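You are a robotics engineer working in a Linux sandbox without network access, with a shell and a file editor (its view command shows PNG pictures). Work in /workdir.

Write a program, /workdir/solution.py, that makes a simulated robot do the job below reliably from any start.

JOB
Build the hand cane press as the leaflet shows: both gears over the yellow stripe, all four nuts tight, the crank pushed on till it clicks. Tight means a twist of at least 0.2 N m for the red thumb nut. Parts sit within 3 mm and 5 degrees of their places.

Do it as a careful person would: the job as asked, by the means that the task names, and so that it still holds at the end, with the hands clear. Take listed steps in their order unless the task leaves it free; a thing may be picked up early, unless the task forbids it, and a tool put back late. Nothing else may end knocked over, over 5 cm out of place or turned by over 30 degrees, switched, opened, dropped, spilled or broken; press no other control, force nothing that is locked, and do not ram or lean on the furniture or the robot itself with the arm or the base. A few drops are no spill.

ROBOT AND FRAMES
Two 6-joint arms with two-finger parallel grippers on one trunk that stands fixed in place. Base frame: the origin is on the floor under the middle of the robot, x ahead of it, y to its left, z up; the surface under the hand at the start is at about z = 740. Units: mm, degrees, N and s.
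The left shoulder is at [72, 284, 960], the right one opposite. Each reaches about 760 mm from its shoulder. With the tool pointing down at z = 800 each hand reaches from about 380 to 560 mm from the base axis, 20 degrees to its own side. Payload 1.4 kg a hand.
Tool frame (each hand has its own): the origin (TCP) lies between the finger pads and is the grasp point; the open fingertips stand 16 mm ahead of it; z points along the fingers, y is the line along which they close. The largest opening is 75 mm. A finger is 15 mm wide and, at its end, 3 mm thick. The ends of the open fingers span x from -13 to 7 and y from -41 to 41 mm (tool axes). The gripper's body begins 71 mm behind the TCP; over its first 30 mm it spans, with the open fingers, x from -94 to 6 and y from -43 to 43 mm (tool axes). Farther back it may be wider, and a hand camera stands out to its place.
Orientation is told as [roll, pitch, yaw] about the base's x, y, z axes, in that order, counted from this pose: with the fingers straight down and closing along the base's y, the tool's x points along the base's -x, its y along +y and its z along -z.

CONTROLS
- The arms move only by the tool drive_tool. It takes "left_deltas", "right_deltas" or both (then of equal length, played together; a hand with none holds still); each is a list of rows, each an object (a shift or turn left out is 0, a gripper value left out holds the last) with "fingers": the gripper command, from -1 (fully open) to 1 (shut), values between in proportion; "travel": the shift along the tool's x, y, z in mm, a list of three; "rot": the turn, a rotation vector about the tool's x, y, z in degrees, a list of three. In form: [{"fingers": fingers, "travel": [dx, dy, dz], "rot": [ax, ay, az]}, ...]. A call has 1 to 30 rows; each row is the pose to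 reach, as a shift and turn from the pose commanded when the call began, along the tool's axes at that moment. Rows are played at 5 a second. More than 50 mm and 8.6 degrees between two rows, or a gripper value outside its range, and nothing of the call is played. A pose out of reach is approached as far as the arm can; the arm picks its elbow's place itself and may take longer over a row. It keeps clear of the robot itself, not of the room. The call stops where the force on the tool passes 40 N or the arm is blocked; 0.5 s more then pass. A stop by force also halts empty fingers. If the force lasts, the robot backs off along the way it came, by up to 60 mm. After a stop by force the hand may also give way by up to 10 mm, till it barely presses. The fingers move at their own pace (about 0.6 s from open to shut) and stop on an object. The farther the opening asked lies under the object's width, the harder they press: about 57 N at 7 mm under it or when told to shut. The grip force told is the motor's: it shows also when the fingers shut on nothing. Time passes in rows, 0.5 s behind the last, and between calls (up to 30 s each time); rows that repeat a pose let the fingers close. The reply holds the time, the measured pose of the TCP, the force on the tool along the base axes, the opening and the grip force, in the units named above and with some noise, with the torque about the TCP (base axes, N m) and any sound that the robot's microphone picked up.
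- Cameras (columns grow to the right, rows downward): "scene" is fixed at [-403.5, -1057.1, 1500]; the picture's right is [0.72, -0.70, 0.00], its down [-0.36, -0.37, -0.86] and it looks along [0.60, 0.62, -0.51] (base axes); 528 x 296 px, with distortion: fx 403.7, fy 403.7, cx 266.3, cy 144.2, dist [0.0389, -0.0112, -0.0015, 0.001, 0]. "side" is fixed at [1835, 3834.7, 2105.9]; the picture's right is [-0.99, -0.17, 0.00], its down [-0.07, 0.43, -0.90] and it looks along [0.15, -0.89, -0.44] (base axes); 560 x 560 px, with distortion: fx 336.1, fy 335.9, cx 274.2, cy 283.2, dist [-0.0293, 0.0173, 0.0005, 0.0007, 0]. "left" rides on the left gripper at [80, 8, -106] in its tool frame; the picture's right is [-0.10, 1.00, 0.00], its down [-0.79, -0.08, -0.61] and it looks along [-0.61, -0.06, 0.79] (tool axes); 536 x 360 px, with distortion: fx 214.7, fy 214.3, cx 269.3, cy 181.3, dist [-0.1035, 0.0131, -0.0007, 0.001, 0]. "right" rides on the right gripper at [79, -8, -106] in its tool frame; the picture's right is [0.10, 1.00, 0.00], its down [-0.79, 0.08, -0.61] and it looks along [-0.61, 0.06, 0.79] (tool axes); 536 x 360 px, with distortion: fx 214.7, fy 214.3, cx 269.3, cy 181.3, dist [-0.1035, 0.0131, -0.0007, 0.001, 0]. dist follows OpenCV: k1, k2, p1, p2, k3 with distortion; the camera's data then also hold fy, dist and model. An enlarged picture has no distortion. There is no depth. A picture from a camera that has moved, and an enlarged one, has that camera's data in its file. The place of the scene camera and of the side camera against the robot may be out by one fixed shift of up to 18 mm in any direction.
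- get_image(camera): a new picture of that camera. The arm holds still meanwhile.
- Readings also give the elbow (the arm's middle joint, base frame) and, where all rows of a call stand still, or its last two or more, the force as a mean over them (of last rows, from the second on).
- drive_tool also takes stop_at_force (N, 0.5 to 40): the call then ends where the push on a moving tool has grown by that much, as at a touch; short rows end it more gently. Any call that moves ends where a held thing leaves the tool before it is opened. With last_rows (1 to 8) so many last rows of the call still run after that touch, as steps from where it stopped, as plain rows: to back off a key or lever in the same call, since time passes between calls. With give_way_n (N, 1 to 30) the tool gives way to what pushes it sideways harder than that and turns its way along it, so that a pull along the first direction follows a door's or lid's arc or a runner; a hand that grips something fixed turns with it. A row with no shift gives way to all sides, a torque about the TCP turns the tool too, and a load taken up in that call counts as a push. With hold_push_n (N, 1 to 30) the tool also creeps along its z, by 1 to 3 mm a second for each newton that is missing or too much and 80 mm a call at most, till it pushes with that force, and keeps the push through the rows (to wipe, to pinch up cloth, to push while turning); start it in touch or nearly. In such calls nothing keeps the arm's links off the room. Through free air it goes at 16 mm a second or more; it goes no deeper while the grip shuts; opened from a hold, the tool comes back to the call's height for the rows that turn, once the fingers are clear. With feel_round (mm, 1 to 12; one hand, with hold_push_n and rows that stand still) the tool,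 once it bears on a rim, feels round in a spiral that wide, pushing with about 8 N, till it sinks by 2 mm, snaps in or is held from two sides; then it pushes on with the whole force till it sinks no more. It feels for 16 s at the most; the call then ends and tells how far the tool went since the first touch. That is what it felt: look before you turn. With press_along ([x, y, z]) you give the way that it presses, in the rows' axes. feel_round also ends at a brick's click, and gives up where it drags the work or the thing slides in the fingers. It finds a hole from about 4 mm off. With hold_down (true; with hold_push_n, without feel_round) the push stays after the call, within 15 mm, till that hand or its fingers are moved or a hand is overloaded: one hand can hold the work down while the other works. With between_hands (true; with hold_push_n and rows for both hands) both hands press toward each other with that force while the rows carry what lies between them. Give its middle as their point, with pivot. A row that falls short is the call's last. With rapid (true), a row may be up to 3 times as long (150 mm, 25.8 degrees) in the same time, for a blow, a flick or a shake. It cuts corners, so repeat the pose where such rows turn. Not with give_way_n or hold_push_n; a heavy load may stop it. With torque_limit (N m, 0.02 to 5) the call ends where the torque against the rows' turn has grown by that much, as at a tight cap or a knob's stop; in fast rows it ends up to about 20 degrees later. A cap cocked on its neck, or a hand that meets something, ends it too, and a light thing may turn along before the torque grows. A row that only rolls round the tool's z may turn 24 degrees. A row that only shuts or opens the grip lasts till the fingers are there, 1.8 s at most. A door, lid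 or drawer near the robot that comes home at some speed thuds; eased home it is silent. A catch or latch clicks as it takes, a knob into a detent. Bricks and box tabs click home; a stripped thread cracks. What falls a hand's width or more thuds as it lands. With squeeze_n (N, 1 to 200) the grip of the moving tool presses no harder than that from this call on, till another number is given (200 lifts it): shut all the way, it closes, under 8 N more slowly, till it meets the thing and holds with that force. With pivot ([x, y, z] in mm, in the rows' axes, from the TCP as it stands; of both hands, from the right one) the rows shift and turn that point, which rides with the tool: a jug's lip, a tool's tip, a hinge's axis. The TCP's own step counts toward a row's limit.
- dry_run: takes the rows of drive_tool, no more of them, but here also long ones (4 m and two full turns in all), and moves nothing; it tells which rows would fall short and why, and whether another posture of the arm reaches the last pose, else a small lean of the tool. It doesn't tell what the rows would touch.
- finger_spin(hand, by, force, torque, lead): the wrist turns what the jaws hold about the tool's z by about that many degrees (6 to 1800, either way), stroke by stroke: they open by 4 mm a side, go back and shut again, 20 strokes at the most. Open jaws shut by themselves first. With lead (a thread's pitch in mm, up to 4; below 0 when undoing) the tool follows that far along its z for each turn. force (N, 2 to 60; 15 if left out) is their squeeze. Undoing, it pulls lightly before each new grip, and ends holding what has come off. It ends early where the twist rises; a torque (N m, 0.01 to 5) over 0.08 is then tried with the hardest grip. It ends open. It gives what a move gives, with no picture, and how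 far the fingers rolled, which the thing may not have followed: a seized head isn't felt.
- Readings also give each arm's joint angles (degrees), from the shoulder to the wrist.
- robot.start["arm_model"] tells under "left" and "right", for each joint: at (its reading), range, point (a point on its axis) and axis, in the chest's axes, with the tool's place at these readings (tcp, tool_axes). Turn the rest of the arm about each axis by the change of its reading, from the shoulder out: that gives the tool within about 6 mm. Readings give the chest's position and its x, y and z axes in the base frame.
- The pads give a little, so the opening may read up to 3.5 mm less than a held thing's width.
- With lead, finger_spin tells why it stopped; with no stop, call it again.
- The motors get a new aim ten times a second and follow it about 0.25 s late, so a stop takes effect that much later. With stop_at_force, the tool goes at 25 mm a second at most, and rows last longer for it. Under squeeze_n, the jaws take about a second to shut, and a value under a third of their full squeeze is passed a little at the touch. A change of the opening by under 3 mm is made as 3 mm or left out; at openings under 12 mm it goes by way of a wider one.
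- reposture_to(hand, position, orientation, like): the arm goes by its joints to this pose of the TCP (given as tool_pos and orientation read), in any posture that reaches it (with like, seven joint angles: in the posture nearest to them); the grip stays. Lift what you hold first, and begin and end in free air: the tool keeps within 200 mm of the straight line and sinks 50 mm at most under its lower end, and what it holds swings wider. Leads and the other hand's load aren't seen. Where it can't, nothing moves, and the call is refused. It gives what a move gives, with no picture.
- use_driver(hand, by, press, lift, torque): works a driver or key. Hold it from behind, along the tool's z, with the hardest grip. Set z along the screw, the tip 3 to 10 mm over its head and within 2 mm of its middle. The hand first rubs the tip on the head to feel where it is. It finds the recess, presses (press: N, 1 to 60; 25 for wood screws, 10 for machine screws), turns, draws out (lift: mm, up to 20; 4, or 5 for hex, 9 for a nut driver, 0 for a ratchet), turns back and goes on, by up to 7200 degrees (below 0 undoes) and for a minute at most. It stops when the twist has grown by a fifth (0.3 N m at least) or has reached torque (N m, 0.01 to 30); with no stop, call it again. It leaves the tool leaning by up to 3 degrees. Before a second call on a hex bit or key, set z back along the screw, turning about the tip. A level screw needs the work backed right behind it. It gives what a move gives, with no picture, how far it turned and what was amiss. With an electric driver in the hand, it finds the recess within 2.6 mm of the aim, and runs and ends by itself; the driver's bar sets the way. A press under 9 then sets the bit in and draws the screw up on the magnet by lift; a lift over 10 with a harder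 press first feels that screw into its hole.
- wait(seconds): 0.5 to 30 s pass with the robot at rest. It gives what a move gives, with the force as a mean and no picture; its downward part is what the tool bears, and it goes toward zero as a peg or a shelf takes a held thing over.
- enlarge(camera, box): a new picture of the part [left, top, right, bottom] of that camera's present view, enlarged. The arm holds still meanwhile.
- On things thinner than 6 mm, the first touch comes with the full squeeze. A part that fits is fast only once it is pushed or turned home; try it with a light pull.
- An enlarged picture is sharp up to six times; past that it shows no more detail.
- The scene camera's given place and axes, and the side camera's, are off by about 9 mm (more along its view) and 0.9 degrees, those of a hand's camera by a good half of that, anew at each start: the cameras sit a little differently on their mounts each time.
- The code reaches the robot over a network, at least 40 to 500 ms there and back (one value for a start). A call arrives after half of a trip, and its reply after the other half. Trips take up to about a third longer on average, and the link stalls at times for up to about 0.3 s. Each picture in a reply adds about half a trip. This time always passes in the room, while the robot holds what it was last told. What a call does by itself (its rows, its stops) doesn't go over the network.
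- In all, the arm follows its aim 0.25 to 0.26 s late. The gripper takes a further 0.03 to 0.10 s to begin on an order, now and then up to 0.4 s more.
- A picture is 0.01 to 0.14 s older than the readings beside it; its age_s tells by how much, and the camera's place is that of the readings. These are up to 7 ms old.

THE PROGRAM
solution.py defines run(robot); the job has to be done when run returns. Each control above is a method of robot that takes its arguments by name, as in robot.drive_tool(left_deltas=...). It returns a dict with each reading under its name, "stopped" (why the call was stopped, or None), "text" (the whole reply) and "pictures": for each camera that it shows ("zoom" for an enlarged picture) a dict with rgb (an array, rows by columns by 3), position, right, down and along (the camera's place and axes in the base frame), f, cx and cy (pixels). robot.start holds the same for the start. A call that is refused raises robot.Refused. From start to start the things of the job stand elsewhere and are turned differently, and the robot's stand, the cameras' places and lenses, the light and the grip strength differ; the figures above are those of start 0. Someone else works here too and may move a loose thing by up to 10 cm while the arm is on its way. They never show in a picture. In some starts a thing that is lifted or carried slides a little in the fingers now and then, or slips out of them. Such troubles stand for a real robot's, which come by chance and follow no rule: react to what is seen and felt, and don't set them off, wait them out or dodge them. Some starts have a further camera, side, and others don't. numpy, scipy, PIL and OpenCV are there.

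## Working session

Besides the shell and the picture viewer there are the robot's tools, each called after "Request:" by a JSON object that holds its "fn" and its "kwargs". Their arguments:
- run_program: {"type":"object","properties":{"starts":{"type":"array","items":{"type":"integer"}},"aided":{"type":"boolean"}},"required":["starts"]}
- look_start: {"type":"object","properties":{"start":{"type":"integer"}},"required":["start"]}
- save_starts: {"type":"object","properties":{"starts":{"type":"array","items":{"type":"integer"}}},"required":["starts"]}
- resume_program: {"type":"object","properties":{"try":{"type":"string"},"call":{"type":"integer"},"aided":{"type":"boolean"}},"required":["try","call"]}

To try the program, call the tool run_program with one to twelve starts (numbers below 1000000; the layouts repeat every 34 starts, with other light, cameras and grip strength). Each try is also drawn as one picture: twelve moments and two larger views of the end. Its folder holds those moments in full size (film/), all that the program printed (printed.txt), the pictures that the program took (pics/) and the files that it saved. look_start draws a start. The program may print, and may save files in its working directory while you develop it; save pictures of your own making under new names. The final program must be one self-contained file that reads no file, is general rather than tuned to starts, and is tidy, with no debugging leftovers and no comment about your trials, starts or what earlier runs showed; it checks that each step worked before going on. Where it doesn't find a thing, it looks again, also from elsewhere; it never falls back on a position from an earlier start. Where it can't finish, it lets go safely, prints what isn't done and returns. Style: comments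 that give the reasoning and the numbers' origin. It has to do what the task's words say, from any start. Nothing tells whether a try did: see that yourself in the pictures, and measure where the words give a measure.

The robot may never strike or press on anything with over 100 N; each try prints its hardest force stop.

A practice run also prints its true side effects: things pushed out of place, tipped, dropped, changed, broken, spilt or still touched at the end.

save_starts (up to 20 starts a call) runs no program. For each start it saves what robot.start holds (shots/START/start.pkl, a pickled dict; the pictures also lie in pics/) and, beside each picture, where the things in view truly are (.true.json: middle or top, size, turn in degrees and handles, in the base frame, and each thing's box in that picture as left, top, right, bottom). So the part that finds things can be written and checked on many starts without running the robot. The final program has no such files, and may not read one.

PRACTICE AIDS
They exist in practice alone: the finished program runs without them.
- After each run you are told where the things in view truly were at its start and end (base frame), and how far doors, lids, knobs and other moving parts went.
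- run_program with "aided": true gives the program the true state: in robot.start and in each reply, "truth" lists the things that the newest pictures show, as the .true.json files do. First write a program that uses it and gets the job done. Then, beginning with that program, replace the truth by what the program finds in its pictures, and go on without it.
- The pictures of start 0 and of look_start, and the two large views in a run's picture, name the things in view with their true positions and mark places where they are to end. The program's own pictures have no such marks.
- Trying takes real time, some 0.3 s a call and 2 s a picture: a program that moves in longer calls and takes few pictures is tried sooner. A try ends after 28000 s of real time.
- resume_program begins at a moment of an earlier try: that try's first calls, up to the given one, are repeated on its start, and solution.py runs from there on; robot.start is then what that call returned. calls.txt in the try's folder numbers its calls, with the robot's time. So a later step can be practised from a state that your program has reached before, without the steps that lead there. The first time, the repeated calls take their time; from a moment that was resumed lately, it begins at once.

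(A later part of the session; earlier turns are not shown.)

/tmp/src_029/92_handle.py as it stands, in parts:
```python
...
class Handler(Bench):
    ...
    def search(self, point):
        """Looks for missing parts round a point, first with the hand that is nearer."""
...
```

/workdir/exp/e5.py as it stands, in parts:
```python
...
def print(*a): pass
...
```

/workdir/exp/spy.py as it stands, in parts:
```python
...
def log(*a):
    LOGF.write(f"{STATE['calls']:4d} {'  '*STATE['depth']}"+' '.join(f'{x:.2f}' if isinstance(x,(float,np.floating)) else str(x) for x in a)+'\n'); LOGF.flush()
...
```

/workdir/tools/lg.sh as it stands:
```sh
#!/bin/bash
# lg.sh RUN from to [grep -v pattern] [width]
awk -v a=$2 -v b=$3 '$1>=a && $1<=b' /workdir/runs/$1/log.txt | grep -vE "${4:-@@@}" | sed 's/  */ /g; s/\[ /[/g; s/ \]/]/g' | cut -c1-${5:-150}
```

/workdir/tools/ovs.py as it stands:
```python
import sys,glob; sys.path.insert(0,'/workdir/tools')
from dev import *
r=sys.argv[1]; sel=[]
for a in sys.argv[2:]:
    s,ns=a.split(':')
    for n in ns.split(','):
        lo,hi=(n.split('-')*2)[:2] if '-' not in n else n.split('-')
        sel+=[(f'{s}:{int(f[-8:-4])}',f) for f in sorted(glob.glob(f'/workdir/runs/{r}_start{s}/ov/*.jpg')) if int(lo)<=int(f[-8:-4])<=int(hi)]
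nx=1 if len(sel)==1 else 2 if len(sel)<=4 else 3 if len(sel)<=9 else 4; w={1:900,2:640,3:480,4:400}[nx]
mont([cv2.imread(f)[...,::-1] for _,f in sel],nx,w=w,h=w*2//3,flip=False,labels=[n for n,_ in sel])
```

```bash
cd /workdir && tools/lg.sh 029_start51 1146 1420 "fit \[|sight|best|check_hold|grip|play 1[0-9] \{'rapid|play 2 |nut_height left" 130 | grep -v "rapid': True} True" | head -70;  python3 tools/ovs.py 029 51:1103,1106,1128,1147,1223,1300 38:1166-1192 | head
```

```text
1147 nut_height -> 7.66
1166 nut_height -> 5.44
1173 !! drive_tool stopped in row 12 (left hand): the torque grew by the amount asked; the commanded pose is now the measured one 
1175 play 13 {'torque_limit': 0.3, 'rapid': True} False M [0.03, 0.12, 0.04] F [-0.9 1.9 -0.5] lag [0.1 4.7 1.4 0.9 -0.6 -27.8]
1179 nut_height -> 4.50
1182 !! drive_tool stopped in row 9 (left hand): the held thing left the tool; the commanded pose is now the measured one stopped 
1184 play 13 {'torque_limit': 0.3, 'rapid': True} False M [-0.04, 0.1, -0.01] F [-0.2 -1. 0.2] lag [-8.8 17.2 0.7 4.2 -0.8 -61.6]
1188 nut_height -> 4.47
1191 !! drive_tool stopped in row 9 (left hand): the held thing left the tool; the commanded pose is now the measured one stopped 
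1193 play 13 {'torque_limit': 0.3, 'rapid': True} False M [0.01, -0.03, 0.01] F [-2. -0.3 -0.6] lag [-11. 18.4 -0.9 4.7 -0.2 -59.8
1197 nut_height -> 4.45
1200 !! drive_tool stopped in row 9 (left hand): the held thing left the tool; the commanded pose is now the measured one stopped 
1202 play 13 {'torque_limit': 0.3, 'rapid': True} False M [-0.02, -0.04, 0.06] F [2.1 -1.6 0.6] lag [-9.6 16.2 0.2 4.2 -0.3 -59.5]
1206 nut_height -> 4.28
1209 !! drive_tool stopped in row 9 (left hand): the held thing left the tool; the commanded pose is now the measured one stopped 
1211 play 13 {'torque_limit': 0.3, 'rapid': True} False M [-0.03, 0.0, -0.01] F [-1.6 1.2 -1.3] lag [-11.3 18.4 -0.6 4.9 -0.5 -60.
1215 nut_height -> 4.15
1218 !! drive_tool stopped in row 9 (left hand): the held thing left the tool; the commanded pose is now the measured one stopped 
1220 play 13 {'torque_limit': 0.3, 'rapid': True} False M [-0.06, 0.03, 0.05] F [-0.6 0.7 -0.7] lag [-9.1 16.7 -0.2 4. -0.4 -63.]
1224 nut_height -> 4.63
1227 !! drive_tool stopped in row 9 (left hand): the held thing left the tool; the commanded pose is now the measured one stopped 
1229 play 13 {'torque_limit': 0.3, 'rapid': True} False M [0.02, 0.0, 0.02] F [-2.4 1.1 -0.5] lag [-10. 19.2 -0.9 4.8 -0.4 -60.3]
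1233 nut_height -> 4.56
1236 !! drive_tool stopped in row 6 (left hand): the torque grew by the amount asked; the commanded pose is now the measured one s
1238 play 13 {'torque_limit': 0.3, 'rapid': True} False M [0.06, -0.09, 0.08] F [-3.5 2. 0.1] lag [-6. 1. 2.7 1.2 0.6 -111.9]
1242 nut_height -> 4.56
1245 !! drive_tool stopped in row 9 (left hand): the held thing left the tool; the commanded pose is now the measured one stopped 
1247 play 13 {'torque_limit': 0.3, 'rapid': True} False M [-0.02, 0.03, 0.0] F [-1.8 2.2 -1.] lag [-10.1 16.6 -0. 4.2 -0.2 -60.8]
1251 nut_height -> 4.46
1254 !! drive_tool stopped in row 9 (left hand): the held thing left the tool; the commanded pose is now the measured one stopped 
1256 play 13 {'torque_limit': 0.3, 'rapid': True} False M [-0.02, -0.02, -0.01] F [-1.5 -0.3 0.2] lag [-10.1 15.8 0.1 4.1 -0.2 -60
1260 nut_height -> 4.22
1263 !! drive_tool stopped in row 9 (left hand): the held thing left the tool; the commanded pose is now the measured one stopped 
1265 play 13 {'torque_limit': 0.3, 'rapid': True} False M [-0.03, -0.07, -0.04] F [-4.8 3.5 -2.1] lag [-9.5 19.8 -0.1 4.8 -0.3 -59
1269 nut_height -> 4.32
1272 !! drive_tool stopped in row 9 (left hand): the held thing left the tool; the commanded pose is now the measured one stopped 
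1274 play 13 {'torque_limit': 0.3, 'rapid': True} False M [-0.09, -0.03, 0.0] F [-4.9 2.5 -2.] lag [-9.7 16.6 -0. 4.1 -0.2 -60.8]
1278 nut_height -> 4.41
1281 !! drive_tool stopped in row 9 (left hand): the held thing left the tool; the commanded pose is now the measured one stopped 
1283 play 13 {'torque_limit': 0.3, 'rapid': True} False M [-0.02, -0.04, 0.06] F [-3.6 1.7 -1.8] lag [-10.7 15.9 0.1 4.1 0. -60.6]
1287 nut_height -> 4.43
1290 !! drive_tool stopped in row 9 (left hand): the held thing left the tool; the commanded pose is now the measured one stopped 
1292 play 13 {'torque_limit': 0.3, 'rapid': True} False M [0.05, 0.01, -0.03] F [1.5 -1. 1.4] lag [-11.6 15.6 -0.1 4.3 0.1 -65.]
1296 nut_height -> 4.47
1299 !! drive_tool stopped in row 9 (left hand): the held thing left the tool; the commanded pose is now the measured one stopped 
1301 play 13 {'torque_limit': 0.3, 'rapid': True} False M [-0.01, -0.02, -0.02] F [-3.2 2.3 -2.5] lag [-8.3 17.7 0. 4.3 -0.4 -58.5
1305 nut_height -> 4.23
1308 !! drive_tool stopped in row 9 (left hand): the held thing left the tool; the commanded pose is now the measured one stopped 
1310 play 13 {'torque_limit': 0.3, 'rapid': True} False M [-0.04, -0.01, -0.02] F [-4.4 3.6 -2.1] lag [-9.3 18.8 -0.7 4.6 -0.4 -58
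1314 nut_height -> 4.30
1317 !! drive_tool stopped in row 9 (left hand): the held thing left the tool; the commanded pose is now the measured one stopped 
1319 play 13 {'torque_limit': 0.3, 'rapid': True} False M [-0.04, -0.04, -0.01] F [-3.3 2.1 -2.1] lag [-9.5 18.3 -0.3 4.6 -0.6 -59
1323 nut_height -> 4.17
1326 !! drive_tool stopped in row 9 (left hand): the held thing left the tool; the commanded pose is now the measured one stopped 
1328 play 13 {'torque_limit': 0.3, 'rapid': True} False M [-0.01, -0.03, 0.01] F [-4.6 2.6 -1.1] lag [-9.9 19.1 -0.2 5. -0.8 -57.5
1330 MISHAP a nut does not get tight
1333 play 3 {} True M [-0.08, -0.05, 0.01] F [-7.3 5.3 -3.1] lag [0.3 -0.1 -2.8 0.4 0.7 -0.]
1333 left glide [410.3 38.6 961.] miss [-0.5 0.2 -0.2 0.1 -0.1 0.] F [-7.3 5.3 -3.1] open 42.40
1333 empty_hands
1333 empty_hands -> None
1333 fit_one (nut>[64. 30. 175.],nut>[-64. 30. 175.],nut>[64. -30. 175.],nut>[-64. -30. 175.])
1333 screw_down nut>[-64. -30. 175.]
1334 left arch [-36.3 38.6 55.8 82.8 14.7 79.] miss [-0.3 0.7 -0. 0.2 0.4 0.] dq [0.08, 0.33, -0.55, 0.63, 0.07, 0.04]
1336 play 22 {} True M [-0.02, -0.07, -0.05] F [-4.4 4. -2.4] lag [0.9 -0.3 -2.5 0.6 0. 0.2]
1338 nut_height -> 3.71
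1339 play 5 {} True M [0.0, 0.03, 0.03] F [3.5 -3.1 1.7] lag [-0.4 -0. -7.8 0.4 0.6 -0.3]
1339 left glide [410.3 38.8 928.3] miss [-0.4 0.8 -0.8 0.2 0.2 -0.2] F [3.5 -3.1 1.7] open 42.40
1341 nut_height -> 4.21
1344 !! drive_tool stopped in row 13 (left hand): the held thing left the tool; the commanded pose is now the measured one stopped
1346 play 13 {'torque_limit': 0.3, 'rapid': True} False M [-0.04, -0.03, 0.03] F [-1.5 -0.2 -1.5] lag [7.6 19.5 1.4 4.1 -1.2 0.1]
```

View /workdir/view/a.png

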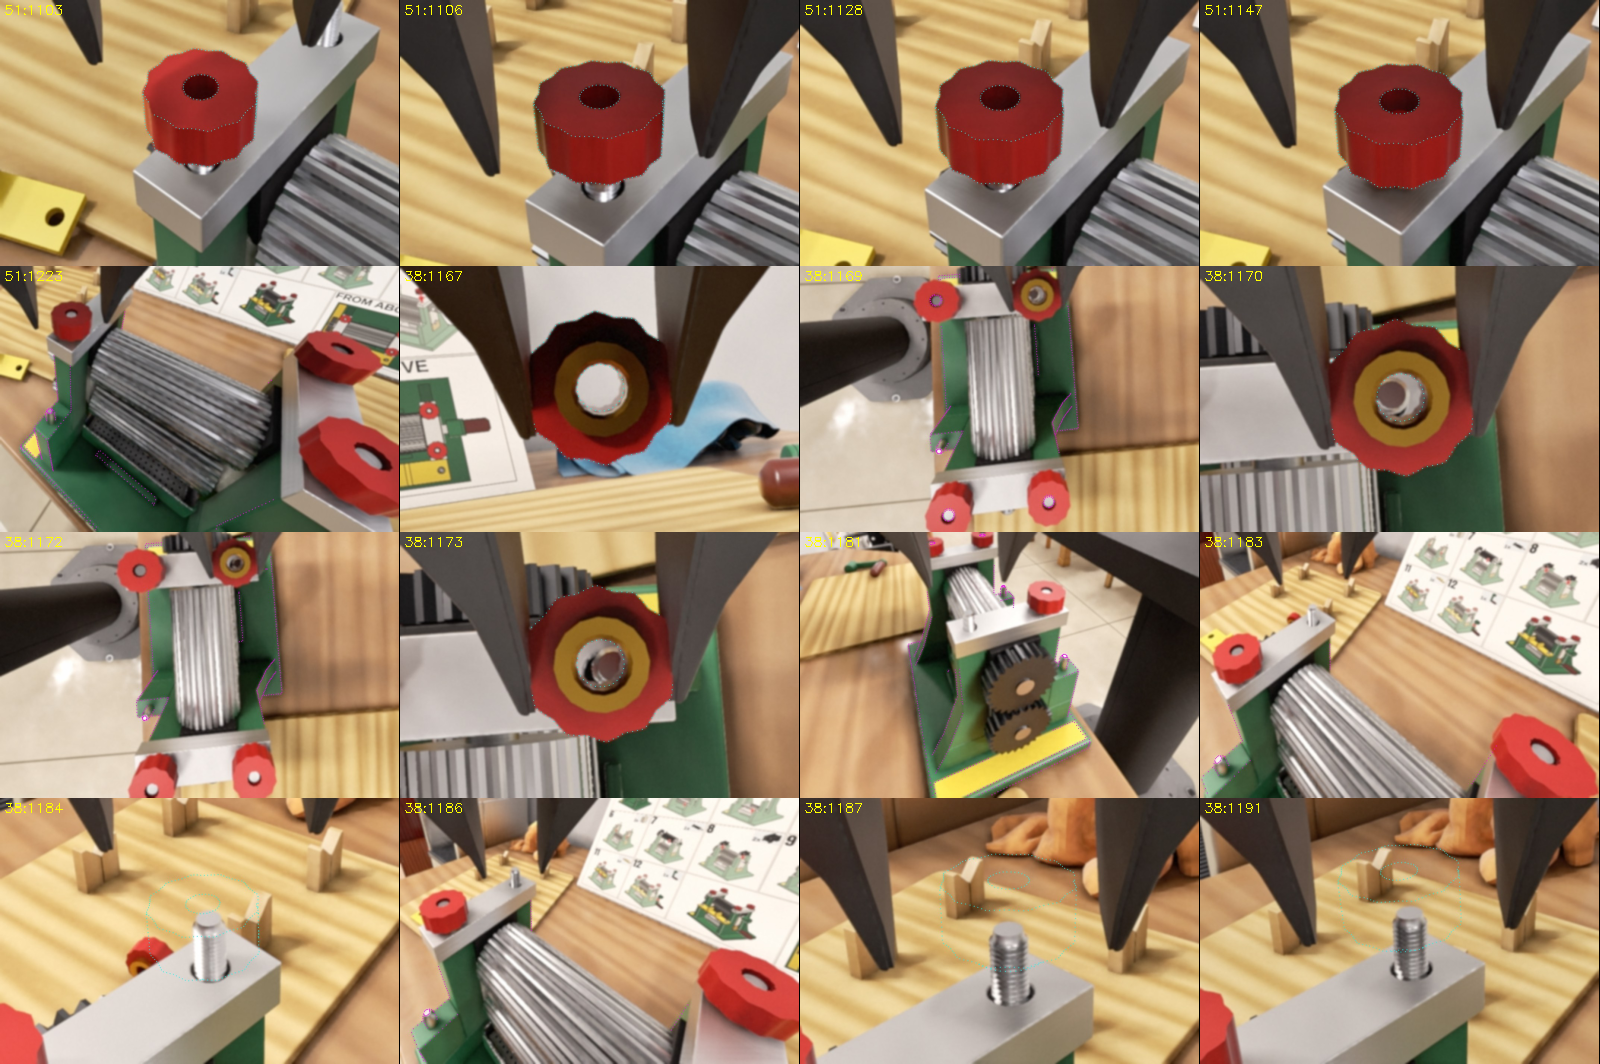

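```bash
cd /workdir && tools/lg.sh 029_start38 1143 1180 "fit \[|play|check_hold l|TRUTH" 150 | head -70; grep "found nut" runs/029_start3[89]/log.txt | cut -c1-100
```

```text
1143 left glide [411.7 96. 955.8] miss [-0.2 -0.5 0.9 0. -0. -0.1] F [-3.3 1.5 -1.4] open 42.30
1143 screw_down -> None
1143 fit_one -> None
1143 CHECKPOINT s8_2 call 1143 t 1934.70 cpu 75.31 rss 592 02:40:22
1143 empty_hands
1143 empty_hands -> None
1143 fit_one (nut>[64. 30. 175.],nut>[-64. 30. 175.],nut>[64. -30. 175.],nut>[-64. -30. 175.])
1143 put_in (nut>[-64. 30. 175.])
1143 fetch (nut>[-64. 30. 175.])
1143 move nut@[509.8 -372.8 753.2] .
1143 take nut@[509.8 -372.8 753.2] -1 .
1144 left arch [20. -8. 92. 78. 0. 0.] miss [-1.1 -1.1 1.9 0.1 -0.3 -0.1] dq [-0.15, -0.47, -0.02, 0.15, -0.03, -0.09]
1145 right arch [-14.6 45. 79.1 53.1 -0.6 84.2] miss [2.5 -1. 1.4 0. -0.4 -0.4] dq [-0.08, 0.06, -0.4, -0.06, -0.11, 0.28]
1145 inspect right nut@[509.8 -372.8 753.2]
1146 best crank 0.72 0.97 [-0.4 -0.7 -0.8 1.3 2.4 -1.2]
1147 best nut 0.79 1.00 [0.3 -0.8 -1.2 -3.1 -11.1 0.6]
1147 inspect -> True
1148 right glide [513.4 -368. 818.] miss [-0.7 -0.1 0.8 -0.3 0.2 0.2] F [-6.6 0.2 0.2] open 46.00
1149 right glide [512.6 -367.9 758.] miss [-1.9 -0.5 -0.6 -0.2 0. -0.2] F [-3.7 1.3 2.1] open 46.00
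1149 right settle [512.6 -367.9 758.] miss [-1.9 -0.5 -0.6 -0.2 0. -0.2] F [-3.7 1.3 2.1] open 46.00
1150 right grip 0 -> 23.90 53.3 moved [0.1 -0.2 0. 0. 0.1 -0.3]
1151 right glide [510.8 -368.6 817.4] miss [-1.4 0.2 -1.7 0.1 0.6 0.] F [-0.6 -0.3 -3.5] open 23.90
1151 check_hold right
1152 best nut 0.74 0.60 [-0. -1. -0.3 0.7 -0.1 0.1]
1152 best nut 0.74 0.60 [1.1 4.9 6.5 -7.2 1.1 0.3]
1152 best nut 0.74 0.60 [0.5 1.5 3.3 -7.2 1.1 0.3]
1152 best nut 0.74 0.60 [0.1 -0.4 -0.8 0.7 -0.1 0.1]
1152 best nut 0.74 0.60 [0.7 3.9 -0.5 0.7 -0.1 0.1]
1152 best nut 0.74 0.60 [-0. -1. -0.3 0.7 -0.1 0.1]
1152 best nut 0.71 0.64 [-0.7 -5. 1.1 -1.4 -0.4 1.3]
1152 check_hold -> True
1152 take -> (35,12)
1152 put_down right T[413.6 -148.7 761.5]
1153 right arch [19.2 37.3 90.3 51.8 0.6 43.4] miss [-0.7 1.5 -1.5 0.1 0.2 0.5] dq [0.17, 0.3, -0.08, -0.07, -0.21, -0.27]
1153 check_hold right
1154 best nut 0.77 0.60 [0. -0. -0.1 0.1 -0.1 0.1]
1154 best nut 0.72 0.62 [-0.4 0.5 0.8 -3.1 -4.5 -2.]
1154 best nut 0.77 0.60 [-2.1 0.9 3.5 -3.1 -7.3 0.1]
1154 best nut 0.77 0.60 [0.1 -0.1 -0.1 0.1 -0.1 0.1]
1154 best nut 0.78 0.60 [-4.5 2. -0.1 0.4 -0.3 0.1]
1154 best nut 0.78 0.60 [0.1 -0. -0.1 -0.1 -0. 0.1]
1154 best nut 0.78 0.60 [4.5 -2. 0.1 -0.1 -0.1 0.1]
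1154 check_hold -> True
1155 right glide [410.7 -147.5 770.3] miss [0. -1.2 -0.3 -0.3 -0.1 -0.1] F [0.2 0.3 2.5] open 23.90
1156 right glide [410.7 -147.5 764.3] miss [-0.2 0.3 2.5 -0.1 0.1 0.1] F [0.1 0.4 2.4] open 23.90
1156 let_go right
1158 right grip 35.90 -> 36.10 0.0 moved [-0.1 0.2 -0. -0. -0. -0.]
1158 let_go -> None
1159 right glide [410.7 -147.5 827.3] miss [-1. -0.7 -1.3 -0.2 0.5 -0.] F [-5. -1.6 -2.6] open 36.10
1159 put_down -> None
1159 move -> True
1159 take nut@[413.4 -148.4 761.5] 1 .
1160 right arch [-20. -8. 92. 78. 0. 0.] miss [-2. 1.7 -0.4 0.3 0. 0.2] dq [0.04, -0.43, 0.45, 0.1, -0.28, -0.1]
1161 left arch [-57.8 45.2 88.6 1.5 -25.1 -23.4] miss [-3.1 -2.2 -0.2 0. 0.1 -0.3] dq [-0.37, 0.02, -0.08, 0.19, 0.03, -0.13]
1161 inspect left nut@[413.4 -148.4 761.5]
1162 best nut 0.86 1.00 [1.9 -0.8 -0.9 0.1 0.1 -0.5]
1162 inspect -> True
1163 left glide [405.7 -143.7 825.8] miss [-2.7 -0.9 -1.3 -0. 0.2 -0.1] F [1.8 -2.3 0.1] open 46.00
1164 left glide [405.7 -143.8 765.8] miss [0.6 0.7 -0.2 -0.1 -0. 0.2] F [-1.5 3.2 2.3] open 46.00
1164 left settle [405.7 -143.8 765.8] miss [0.6 0.7 -0.2 -0.1 -0. 0.2] F [-1.5 3.2 2.3] open 46.00
1165 left grip 0 -> 24.20 52.3 moved [2. -1.2 1.4 -0.4 -0.4 -0.]
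1166 left glide [408.3 -144.3 827.] miss [-0.3 0.9 -2.5 -0. 0.1 -0.1] F [-0.2 -0.3 -3.5] open 24.20
1167 best nut 0.77 0.77 [1.6 -1.1 1.1 1.2 3.6 0.]
1167 best nut 0.77 0.77 [-2.7 0.8 -0.8 1.2 3.6 -0.]
1167 best nut 0.77 0.77 [1.6 -1.1 -0.4 1. 3.1 0.3]
1167 best nut 0.76 0.62 [-1.3 0.1 0.3 -3.8 -7.4 -0.6]
1167 best nut 0.77 0.78 [-1.6 0.1 -2.9 1.9 5.1 -1.1]
1167 best nut 0.77 0.77 [1.6 -1.1 1.1 1.2 3.6 0.]
1167 best nut 0.43 0.82 [-1.4 1.1 0.5 1.2 -2.6 -1.4]
1167 check_hold -> True
runs/029_start38/log.txt:  52     found nut [ 447.3 -329.9  754.6] up [0. 0. 1.]
runs/029_start38/log.txt:  52     found nut [ 404.9 -267.7  754.2] up [0. 0. 1.]
runs/029_start38/log.txt:  52     found nut [ 391.7 -323.1  755.4] up [0. 0. 1.]
runs/029_start38/log.txt:  52     found nut [ 509.8 -372.8  758. ] up [0.7 0.7 0. ]
runs/029_start38/log.txt:1215         found nut [561.6 248.6 756.1] up [0.8 0.1 0.6]
runs/029_start39/log.txt:  52     found nut [ 462.7 -340.8  755.7] up [0.4 0.6 0.7]
runs/029_start39/log.txt:  52     found nut [ 408.6 -155.2  754.2] up [0. 0. 1.]
runs/029_start39/log.txt:  52     found nut [ 543.2 -285.   754.3] up [ 0. -0.  1.]
runs/029_start39/log.txt:  74     found nut [ 705.8 -341.9  754.6] up [0.6 0.6 0.6]
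```

```bash
cd /workdir && tools/lg.sh 029_start39 1371 1420 "fit \[|play|check_hold l|TRUTH" 150 | head -80; python3 tools/ovs.py 029 38:1144-1167 39:1372-1418
```

```text
1371 left glide [429.4 103.6 956.7] miss [0.1 -1. 0.7 -0. -0. -0.1] F [-4.4 3.2 -1.4] open 41.50
1371 screw_down -> None
1371 fit_one -> None
1371 CHECKPOINT s8_2 call 1371 t 2070.20 cpu 75.00 rss 587 02:42:46
1371 empty_hands
1371 empty_hands -> None
1371 fit_one (nut>[64. 30. 175.],nut>[-64. 30. 175.],nut>[64. -30. 175.],nut>[-64. -30. 175.])
1371 put_in (nut>[-64. 30. 175.])
1371 fetch (nut>[-64. 30. 175.])
1371 move nut@[705.8 -341.9 752.9] .
1371 take nut@[705.8 -341.9 752.9] -1 .
1372 left arch [20. -8. 92. 78. 0. 0.] miss [-1.5 2. 3. 0.1 -0.6 -0.2] dq [0.69, -0.5, -0.21, 0.1, 0.44, 0.81]
1373 right arch [-12.9 72.9 37.9 26.5 -36.5 -21.3] miss [-4. 0.8 0.6 -0. 0.3 0.1] dq [-0.0, -1.46, 2.58, -0.67, -0.01, -0.24]
1373 inspect right nut@[705.8 -341.9 752.9]
1374 best crank 0.85 0.82 [0.3 7.8 -4.7 0.6 -0.5 0.1]
1375 best nut 0.52 0.89 [11.9 7.2 -6.4 10.2 4.8 -23.4]
1375 recognise nut 0.70
1375 best nut 0.83 1.00 [-0. -0. 0. -0. 0. 0.]
1375 inspect -> True
1375 take -> None
1375 move -> True
1375 move nut@[707.5 -341.4 753.9] .
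1375 take nut@[707.5 -341.4 753.9] -1 .
1376 right arch [-0.2 63.3 53.2 26. 28.1 57.4] miss [-4.2 0.6 -8.8 0. 1.3 0.] dq [0.06, 0.64, 0.13, 0.58, 0.03, 0.05]
1376 inspect right nut@[707.5 -341.4 753.9]
1377 best crank 0.86 0.32 [-3.5 0.7 -3. -1.2 -0.2 1.6]
1378 best nut 0.87 1.00 [7.3 -8. -6.9 -0.6 0.1 -0.1]
1378 inspect -> True
1379 right glide [680.4 -346.1 811.4] miss [-2. -0.3 -4.9 -0.1 0.5 0.3] F [9.4 -0.1 -1.5] open 36.00
1380 right glide [702.7 -336.9 756.5] miss [-1. 0. 1.5 0.2 0.1 -0.] F [-16.7 -1.3 2.9] open 36.00
1380 right settle [702.7 -336.9 756.5] miss [-1. 0. 1.5 0.2 0.1 -0.] F [-16.7 -1.3 2.9] open 36.00
1381 right grip 0 -> 25.60 57.1 moved [0.5 0.1 0.7 -0.2 -0.2 -0.1]
1382 right glide [702.2 -336.8 818.7] miss [-0.5 -1.3 -5.3 0. 0.7 -0.1] F [-2.5 -0.4 -3.6] open 25.60
1382 check_hold right
1383 best nut 0.90 0.74 [0.4 -1.1 0.1 3.3 -3.5 2.3]
1383 check_hold -> True
1383 take -> (20,12)
1383 put_down right T[425.4 -222.2 761.5]
1384 right arch [-1.2 32.2 101.3 51.9 -42.1 -98.] miss [-1. -4.4 -0. -0.7 0.2 0.2] dq [-0.38, 0.03, -0.26, 0.87, 0.77, -0.73]
1384 check_hold right
1385 best nut 0.89 0.77 [0.1 -0.5 -0. -2.9 4.5 -0.4]
1385 check_hold -> True
1386 right glide [425.9 -228.1 774.7] miss [-1.4 -1.2 -1.2 -0.3 0.3 0.4] F [-1.8 0.7 2.] open 25.60
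1387 right glide [425.9 -228.1 768.7] miss [-1.1 -0.2 1.8 0. 0.3 0.1] F [2.1 -0.8 5.2] open 25.60
1387 let_go right
1389 right grip 37.60 -> 37.60 0.0 moved [-0.1 0.1 0. 0. -0. -0.]
1389 let_go -> None
1390 right glide [426. -228.1 831.7] miss [-0.6 0.6 -0.2 -0. 0.1 0.2] F [0. 0.7 -2.5] open 37.60
1390 put_down -> None
1390 move -> True
1390 take nut@[424.3 -222.4 761.5] 1 .
1391 right arch [-20. -8. 92. 78. 0. 0.] miss [-1. -1.3 2.8 0. -0.3 -0.4] dq [-0.43, -0.13, -0.54, 0.4, -0.12, -0.04]
1392 left arch [-49.5 60.9 58.6 16.2 25.8 23.6] miss [1.2 1. -1.5 0.2 -0.1 0.1] dq [0.08, 0.17, -0.1, 0.1, -0.21, 0.13]
1392 inspect left nut@[424.3 -222.4 761.5]
1393 best nut 0.88 1.00 [0.1 -3.7 -1.1 0.8 -14.3 -0.7]
1393 inspect -> True
1394 left glide [421.8 -203.9 826.4] miss [1.7 1.7 -0.2 0.2 -0.3 0.1] F [-11.1 15.2 -1.] open 43.50
1395 left glide [420.8 -204. 766.4] miss [-0.9 1.2 0.9 -0.1 0.1 0.4] F [0.5 -0.7 1.8] open 43.50
1395 left settle [420.8 -204. 766.4] miss [-0.9 1.2 0.9 -0.1 0.1 0.4] F [0.5 -0.7 1.8] open 43.50
1396 left grip 0 -> 23.60 57.5 moved [0.6 -1.3 -0. -0.4 -0.1 0.1]
1397 left glide [420.5 -204. 827.3] miss [0.3 1.1 -3.3 0.1 0.1 0.] F [0. 0.3 -1.9] open 23.60
1398 best nut 0.74 0.61 [-0.9 -1.7 2. 0.7 8.8 -0.6]
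1398 best nut 0.89 0.53 [-1.9 0.7 -0.5 11.1 14.4 0.2]
1398 best nut 0.86 0.60 [-1.1 -6. -1.5 -2.3 12.2 5.4]
1398 best nut 0.56 0.60 [-1.6 6.4 1.8 -1.1 8.2 -5.6]
1398 best nut 0.76 0.63 [-0.5 -2.4 -2.9 3.3 13.7 5.6]
1398 best nut 0.74 0.61 [-0.9 -1.7 2. 0.7 8.8 -0.6]
1398 best nut 0.56 0.71 [-1.2 -2.7 3.4 -11.4 13.5 -7.5]
1398 check_hold -> True
1398 take -> (53,0)
1398 fetch -> (left,nut>[-64. 30. 175.],0.00)
1398 insert left nut>[-64. 30. 175.] 0.00
1400 left arch [-6.9 38.2 69.7 70.1 37. -94.9] miss [-2.4 0.8 -4.4 0.1 0. -0.3] dq [0.04, -0.23, 1.29, -0.74, -0.13, 0.49]
1400 sight left T[453.5 45.6 740.]
1401 sight -> T[460. 44.8 743.]
1402 best nut 0.87 0.53 [0. 0. 0.3 0.1 0.2 12.9]
1402 check_hold -> True
1403 left glide [491.1 112.2 954.2] miss [-0.4 -0.2 -0.6 0. 0.2 0.2] F [4.4 -1. 2.7] open 23.60
1403 line_up left T[-64. 30. 193.5] T[460. 44.8 743.]
1403 sight left T[460. 44.8 743.] 2.50
```

View /workdir/view/a.png

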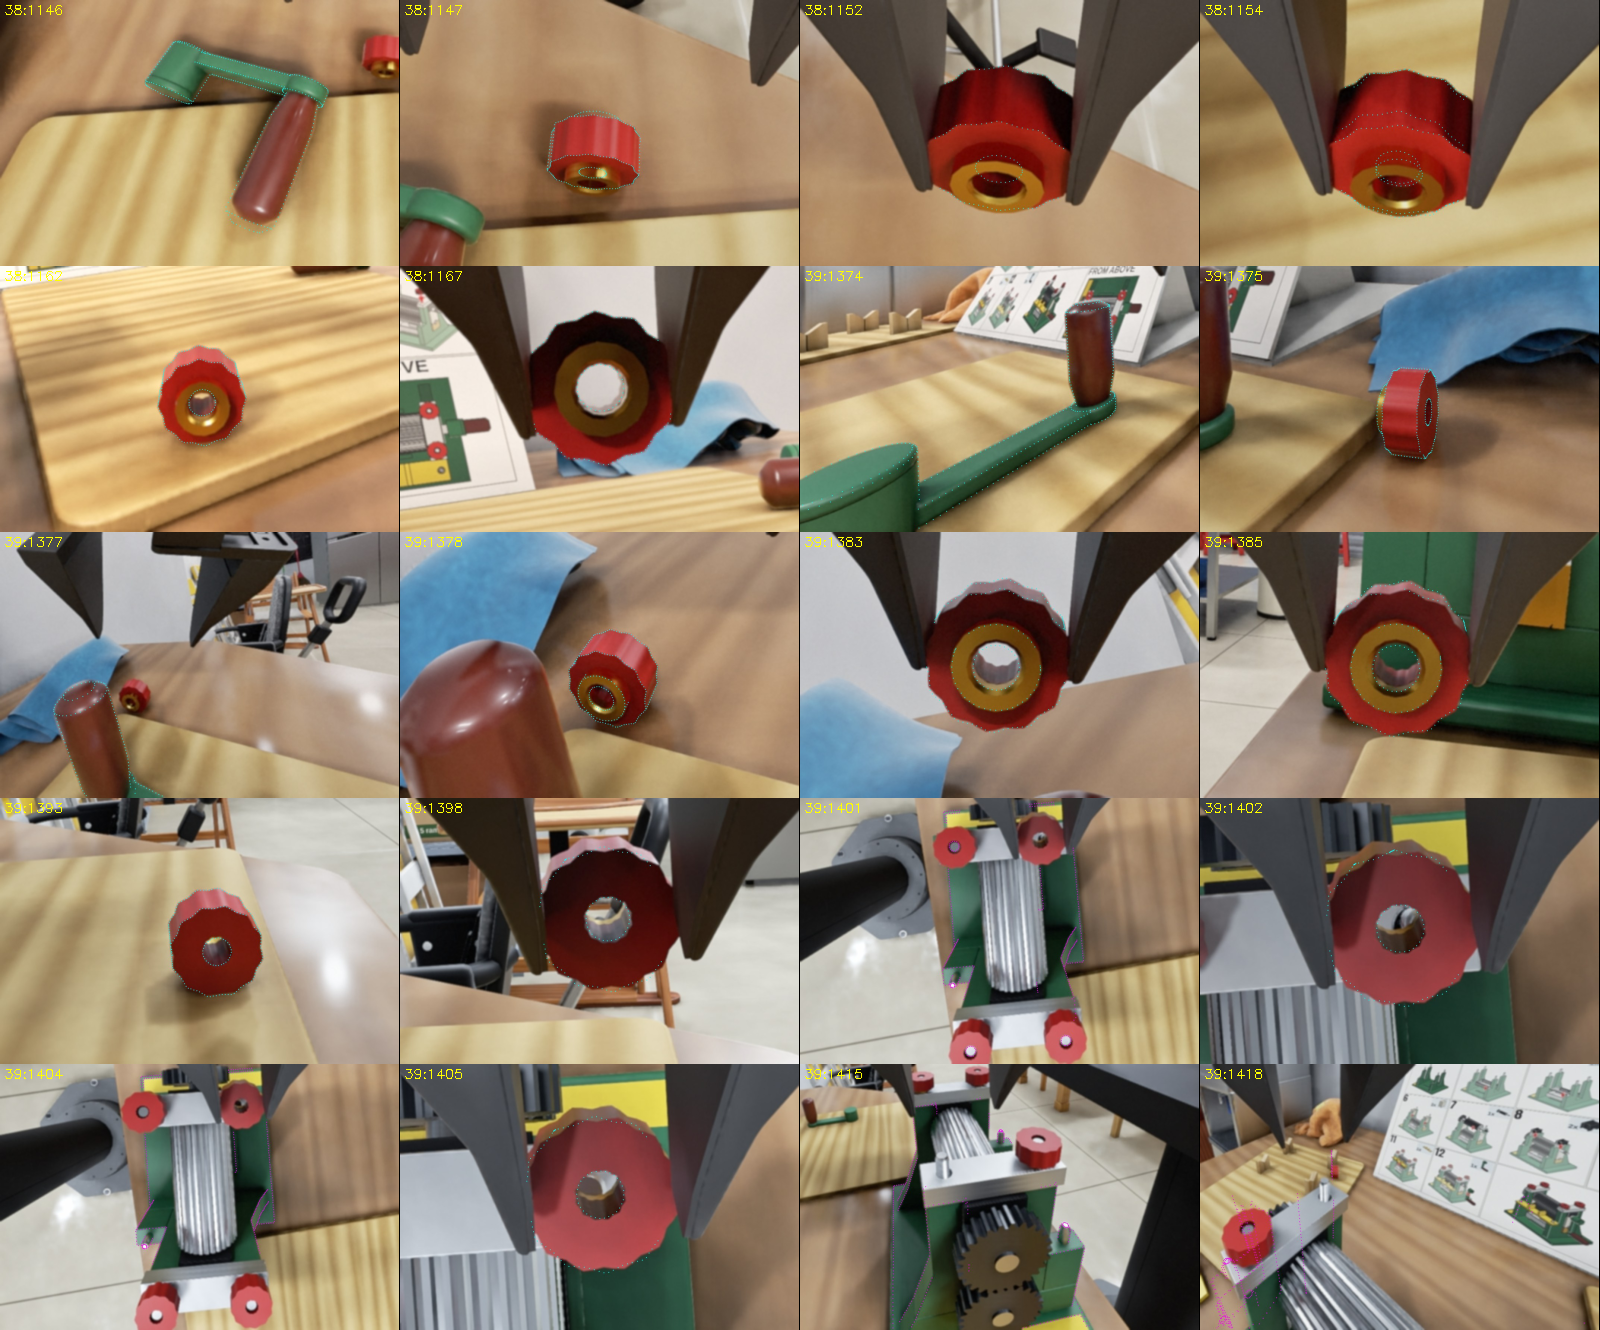

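```bash
cd /workdir && cat > tools/screwstat.py <<'E'
import sys,glob,re
for d in sorted(glob.glob(f'/workdir/runs/{sys.argv[1]}_*')):
    cur=None; int_=False
    for l in open(d+'/log.txt'):
        w=l.split()
        if len(w)<3: continue
        if w[1]=='screw_down' and w[2]!='->': cur=[d[-2:],w[0],' ']; int_=False
        if cur is None: continue
        if w[1]=='tighten': int_=w[2]!='->'; cur.append('<' if int_ else '>')
        if w[1]=='nut_height' and w[2]=='->': cur.append(f' {w[3][:4]} ' if len(sys.argv)>2 else '')
        if w[1]=='play':
            m=re.search(r'M \[.*?, .*?, (.*?)\]',l).group(1)
            if 'torque_limit' in l: cur.append(('r' if "'rapid': True" in l else 's') if '} True' in l else ('R' if "'rapid': True" in l else 'S'))
            elif int_: cur.append(f'{m} ')
        if w[1]=='MISHAP' or (w[1]=='screw_down' and w[2]=='->'): print(cur[0],cur[1],''.join(cur[2:])[:130]); cur=None
E
python3 tools/screwstat.py 029 | head -44
```

```text
35 796  rrrrrrrrrrrrS<S0.3 0.38 0.42 0.42 0.48 >
35 911  rrrrrrrrrrrrrrsS<S0.22 0.24 0.26 0.32 0.36 0.36 0.36 0.47 >
35 1052  rrrrrrrrrrrS<S0.3 0.38 0.37 0.41 0.42 0.45 0.45 0.45 0.47 >
35 1169  rrrrrrrrrrrrrsS<S0.24 0.29 0.3 0.36 0.4 0.39 0.46 >
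36 601  rrrrrrrrrrrrsS<S0.34 0.36 0.43 0.42 0.47 >
36 726  rrrrrrrrrrrrrssS<S0.27 0.24 0.26 0.28 0.32 0.37 0.31 0.4 0.44 0.45 0.5 >
36 888  rrrrrrrrrrrR<S0.31 0.36 0.37 0.37 0.47 >
36 1014  rrrrrrrrssS<S0.28 0.34 0.38 0.4 0.44 0.41 0.44 0.48 >
37 658  rrrrrrrrsssS<S0.32 0.35 0.36 0.39 0.38 0.43 0.43 0.44 0.48 >
37 819  rrrrrrrrrrsS<S0.37 0.36 0.42 0.42 0.45 0.51 >
37 943  rrrrrrrrrrrrsS<S0.18 0.18 0.33 0.29 0.3 0.34 0.38 0.43 0.5 >
37 1072  rrsrsrrssrS<S0.35 0.34 0.38 0.39 0.37 0.39 0.38 0.42 0.44 0.46 >
38 749  rrrrrrrrrrrrS<S0.31 0.37 0.4 0.36 0.4 0.46 >
38 878  rrrrrrrrrrrrrssS<S0.2 0.25 0.28 0.29 0.36 0.35 0.36 0.27 0.33 0.26 0.12 0.06 >S<S0.27 0.35 0.28 0.3 0.36 0.38 0.51 >
38 1051  rrrrrrrrrrrS<S0.36 0.39 0.4 0.4 0.43 0.47 >
38 1178  
38 1239  rrrrrrrrrrrrrsS<S0.33 0.3 0.29 0.26 0.24 0.2 0.1 0.09 0.04 0.35 0.44 0.43 >S<S0.36 0.46 >
39 990  rrrrrrrrrrrrrsS<S0.29 0.32 0.42 0.39 0.44 0.43 0.5 >
39 1123  rrrrrrrrrrrrrssS<S0.21 0.25 0.29 0.3 0.28 0.38 0.41 0.38 0.42 0.57 >
39 1284  rrrrrrrrrrS<S0.34 0.38 0.34 0.51 >
39 1412  
39 1427  
39 1442  
39 1457  
39 1472  
39 1487  
39 1502  
43 608  rrrrrrrrrrrrsS<S0.38 0.36 0.37 0.4 0.48 >
43 750  rrrrrrrrrrrrsssS<S0.19 0.2 0.3 0.26 0.35 0.27 0.4 0.49 >
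43 896  rrrrrrrrrrrS<S0.31 0.4 0.45 0.41 0.37 0.42 0.47 >
43 1040  rrrrrrrrsssS<S0.38 0.36 0.4 0.41 0.42 0.43 0.55 >
44 595  rrrrrrrrrrrrrsS<S0.26 0.3 0.34 0.45 0.42 0.48 >
44 739  rrrrrrrrrrrrrrsS<S0.21 0.25 0.3 0.28 0.39 0.38 0.28 0.28 0.28 0.23 0.13 0.05 >S<S0.25 0.32 0.33 0.48 >
44 912  rrrrrrrrrrrR<S0.24 0.39 0.36 0.43 0.4 0.38 0.39 0.47 >
44 1042  rrrrrrrrrssssS<S0.38 0.39 0.39 0.4 0.45 0.42 0.49 >
46 541  rrrrrrrrrrS<S0.31 0.3 0.36 0.37 0.41 0.4 0.42 0.49 >
46 659  
46 671  
46 683  
46 695  
46 707  
46 719  
46 731  
46 743  
```

```bash
cd /workdir && tools/lg.sh 029_start35 231 476 "fit \[|play|check_hold|TRUTH|sight|best|line_up [lr]|line_up ->|advance [lr]|settle" 150 | head -64
```

```text
 231 check_place -> None
 231 fit_one -> None
 231 CHECKPOINT s2_0 call 231 t 346.40 cpu 30.91 rss 365 01:52:18
 231 empty_hands
 231 empty_hands -> None
 231 fit_one (brass block>[64. 0. 58.5],brass block>[-64. 0. 58.5])
 231 put_in (brass block>[-64. 0. 58.5])
 231 fetch (brass block>[-64. 0. 58.5])
 231 move brass block@[472.5 -123.2 762.] .
 231 take brass block@[472.5 -123.2 762.] -1 .
 232 right arch [19.5 31.8 101.4 22. -18.4 -34.8] miss [-0.6 -0.2 -1.5 -0.2 0.1 -0.6] dq [0.12, 0.09, 0.18, -0.24, 0.45, 0.56]
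 232 inspect right brass block@[472.5 -123.2 762.]
 234 inspect -> True
 235 right glide [469.3 -123.5 826.7] miss [-1.8 -0.6 -2.5 -0.1 0.4 -0.2] F [2.9 0.6 -2.5] open 54.00
 236 right glide [470.2 -124.1 766.7] miss [-0.6 -1.5 -2.3 -0.2 0.2 -0.1] F [4.5 1.4 -0.5] open 54.00
 238 right grip 0 -> 25.00 58.7 moved [-0.2 -0.2 -0. -0. 0.1 -0.]
 239 right glide [469.2 -125. 824.9] miss [-0.1 -0.1 0. -0. 0. 0.1] F [4. 0.7 -6.1] open 25.00
 240 take -> (118,0)
 240 put_down right T[588.5 -27.6 753.8]
 241 right arch [25.4 49. 83.4 0.3 -8.2 -7.5] miss [-2.1 -1.5 -2. -0.2 0.3 0.1] dq [-0.05, -0.16, 0.58, -0.06, -0.03, -0.15]
 243 right glide [582.5 -32.4 760.9] miss [0.5 0.4 1.8 0.1 -0.2 -0.3] F [3.5 3.2 -0.9] open 25.00
 244 right glide [582.5 -32.4 754.9] miss [-0.4 0. 4.6 -0.1 0.1 0.2] F [1.1 -0.1 2.1] open 25.00
 244 let_go right
 246 right grip 37.00 -> 37.10 0.0 moved [-0.3 0.5 -0. -0. 0. 0.]
 246 let_go -> None
 247 right glide [582.1 -31.9 817.9] miss [-0.3 -1.4 -2. -0.1 0.2 0.] F [1.1 0.9 -4.] open 37.10
 247 put_down -> None
 247 move -> True
 247 take brass block@[588. -27.5 753.9] -1 .
 248 right arch [25.4 48.3 85.2 -2.8 -8.2 -7.] miss [-1.4 -1.3 -4.2 -0. 0.5 -0.2] dq [-0.09, 0.28, 0.26, -0.09, -0.06, 0.24]
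 248 inspect right brass block@[588. -27.5 753.9]
 249 recognise brass block 0.47
 249 inspect -> True
 250 right glide [585.4 -34.3 818.4] miss [-1. -0.6 -0.7 -0.1 0.2 0.2] F [-13.6 -8. 0.1] open 45.00
 251 right glide [585.4 -34.3 758.4] miss [-1.7 -0.6 -0.9 0.1 0.1 0.] F [-0.3 -0.7 2.3] open 45.00
 252 right grip 0 -> 25.00 58.4 moved [0.1 0.5 -0.3 0.1 -0.1 0.1]
 253 right glide [583.8 -34.4 817.3] miss [-0.7 -1.8 -5.7 -0.3 0.8 -0.1] F [-1.5 -0.4 -4.7] open 25.00
 254 take -> (110,1)
 254 fetch -> (right,brass block>[-64. 0. 58.5],59.63)
 254 insert right brass block>[-64. 0. 58.5] 59.63
 255 right arch [55.4 38.6 65.6 41.2 38.6 42.5] miss [-1.7 1.3 -3.7 -0.1 0.4 0.4] dq [0.13, 0.2, 0.31, -0.24, -0.35, -0.1]
 258 right glide [428.6 96. 922.2] miss [0. -1.6 -0.8 -0.3 0.1 -0.2] F [1. 3.4 -0.7] open 25.00
 263 HELD line_up [-64.4 0.8 171.1] [-0.1 -0. 0.1] F [0. 0.2 -2.4]
 264 right glide [429.8 95.2 910.8] miss [0.5 -0. 4.1 0.2 -0.4 -0.2] F [1.8 2.7 0.7] open 25.00
 265 right rattle [429.8 95.2 910.8] miss [-2.1 1.2 -2.1 0.3 0.7 0.2] F [-1.6 -3.4 -1.6] open 25.00
 266 right glide [429.8 95.3 899.9] miss [-0.3 0.8 4.5 0.3 0. 0.2] F [0.3 2.1 2.5] open 25.00
 267 right rattle [429.8 95.3 899.9] miss [-0.4 0.8 3.9 0.2 -0.1 -0.1] F [-1. -0.9 0.] open 25.00
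 268 right rattle [429.8 95.3 899.9] miss [-0.4 0.5 3. 0.3 -0.1 -0.2] F [-3.6 -4. 1.1] open 25.00
 269 right glide [429.7 95.3 888.9] miss [0.1 0.7 13.9 0.1 -1.3 -0.6] F [-1.5 2.5 6.4] open 25.00
 270 right rattle [429.7 95.3 888.9] miss [-0.2 0.8 13.5 0.4 -1.4 -0.7] F [-5.7 -5.4 0.2] open 25.00
 271 right rattle [429.7 95.3 888.9] miss [-0.6 1.2 13.3 0.6 -1.2 -0.3] F [-3.9 -3.7 3.1] open 25.00
 271 advance -> False
 272 right glide [429.9 95.2 921.7] miss [-1.1 -0. -3.5 -0.2 0.5 -0.] F [-4.1 -8.8 -4.8] open 25.00
 275 HELD line_up [-64.8 1.8 172.8] [0.1 0. -0.] F [0.3 -1.1 -2.5]
 276 right glide [431.8 95.1 910.9] miss [-0.5 0.5 2.2 0.3 -0.3 -0.1] F [1.3 3.7 0.4] open 25.00
 277 right glide [431.8 95.1 900.] miss [-0.2 0.8 6.6 0.3 -0.2 0.1] F [-1.1 1.4 2.4] open 25.00
 278 right rattle [431.8 95.1 900.] miss [-1. 0.3 5.1 0.2 0. 0.2] F [-3.4 -3.2 -0.7] open 25.00
 279 right rattle [431.8 95.1 900.] miss [-2.3 0.6 3.2 0.2 0.1 0.] F [-1.9 -0.3 2.3] open 25.00
 280 right glide [431.7 95.2 889.1] miss [-1.8 0.7 14.2 0.5 -0.7 -0.2] F [-2.4 2.6 5.8] open 25.00
 281 right rattle [431.7 95.2 889.1] miss [-2. 0.7 13.9 0.4 -0.9 -0.2] F [-2.6 0. 4.3] open 25.00
 282 right rattle [431.7 95.2 889.1] miss [-2.2 0.8 13.2 0.3 -0.9 -0.1] F [-3. -2.3 3.9] open 25.00
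 282 advance -> False
 283 right glide [429.9 94.9 921.9] miss [-0.9 0.5 -0.8 -0. -0.3 -0.1] F [0.3 -0.6 -4.2] open 25.00
 287 HELD line_up [-64.1 -1.5 172.] [0. 0. -0.] F [-0.1 0. -2.7]
```

```bash
cd /workdir && tools/lg.sh 029_start35 231 264 "fit \[|play|TRUTH|sight|line_up|advance|settle|glide|arch|->" 110 | grep best | head -40; python3 tools/ovs.py 029 35:233-263 51:316-345
```

```text
 231 best brass block 0.87 0.30 [-0.2 0.4 0.2 1. -0. -0.6]
 233 best white block 0.78 0.94 [1.4 1.6 -1.9 0.3 -0.2 -0.9]
 233 best black block 0.83 1.00 [1. 0.3 -1.7 0. 0.4 -1.3]
 234 best brass block 0.80 0.78 [2.3 3.1 -4.2 0.3 -1.1 -0.8]
 240 best brass block 0.71 0.77 [-0.4 0.1 0.9 -1.8 2.2 -0.6]
 240 best brass block 0.86 0.72 [-2. -2.2 -1.4 -2. 1.2 -0.5]
 240 best brass block 0.85 0.70 [-2.6 -3.1 4.5 3.6 -2. -0.6]
 240 best brass block 0.76 0.84 [0.4 1.5 0.5 2.1 -1. -0.6]
 240 best brass block 0.85 0.78 [-2.1 -2.3 1.4 -0.7 1.4 -0.6]
 240 best brass block 0.71 0.77 [-0.4 0.1 0.9 -1.8 2.2 -0.6]
 240 best brass block 0.62 0.79 [1.6 3.5 -1.5 2.8 -1.2 0.]
 242 best brass block 0.81 0.65 [0.2 0.1 0.1 0.5 0.3 0.5]
 249 best brass block 0.65 1.00 [7.2 5.6 -4.1 -2.7 3.9 -0.5]
 249 best brass block 0.64 1.00 [1.8 1.5 -0.9 0.6 0.1 -0.]
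 254 best brass block 0.85 0.68 [0.5 0.7 0.3 -6. 7.9 -0.3]
 257 best brass block 0.87 0.72 [0.7 -0.1 -0.1 -0.2 -0.1 -0.9]
 260 best brass block 0.83 0.51 [0.1 -0.3 -0. -0.1 -0.1 -0.8]
```

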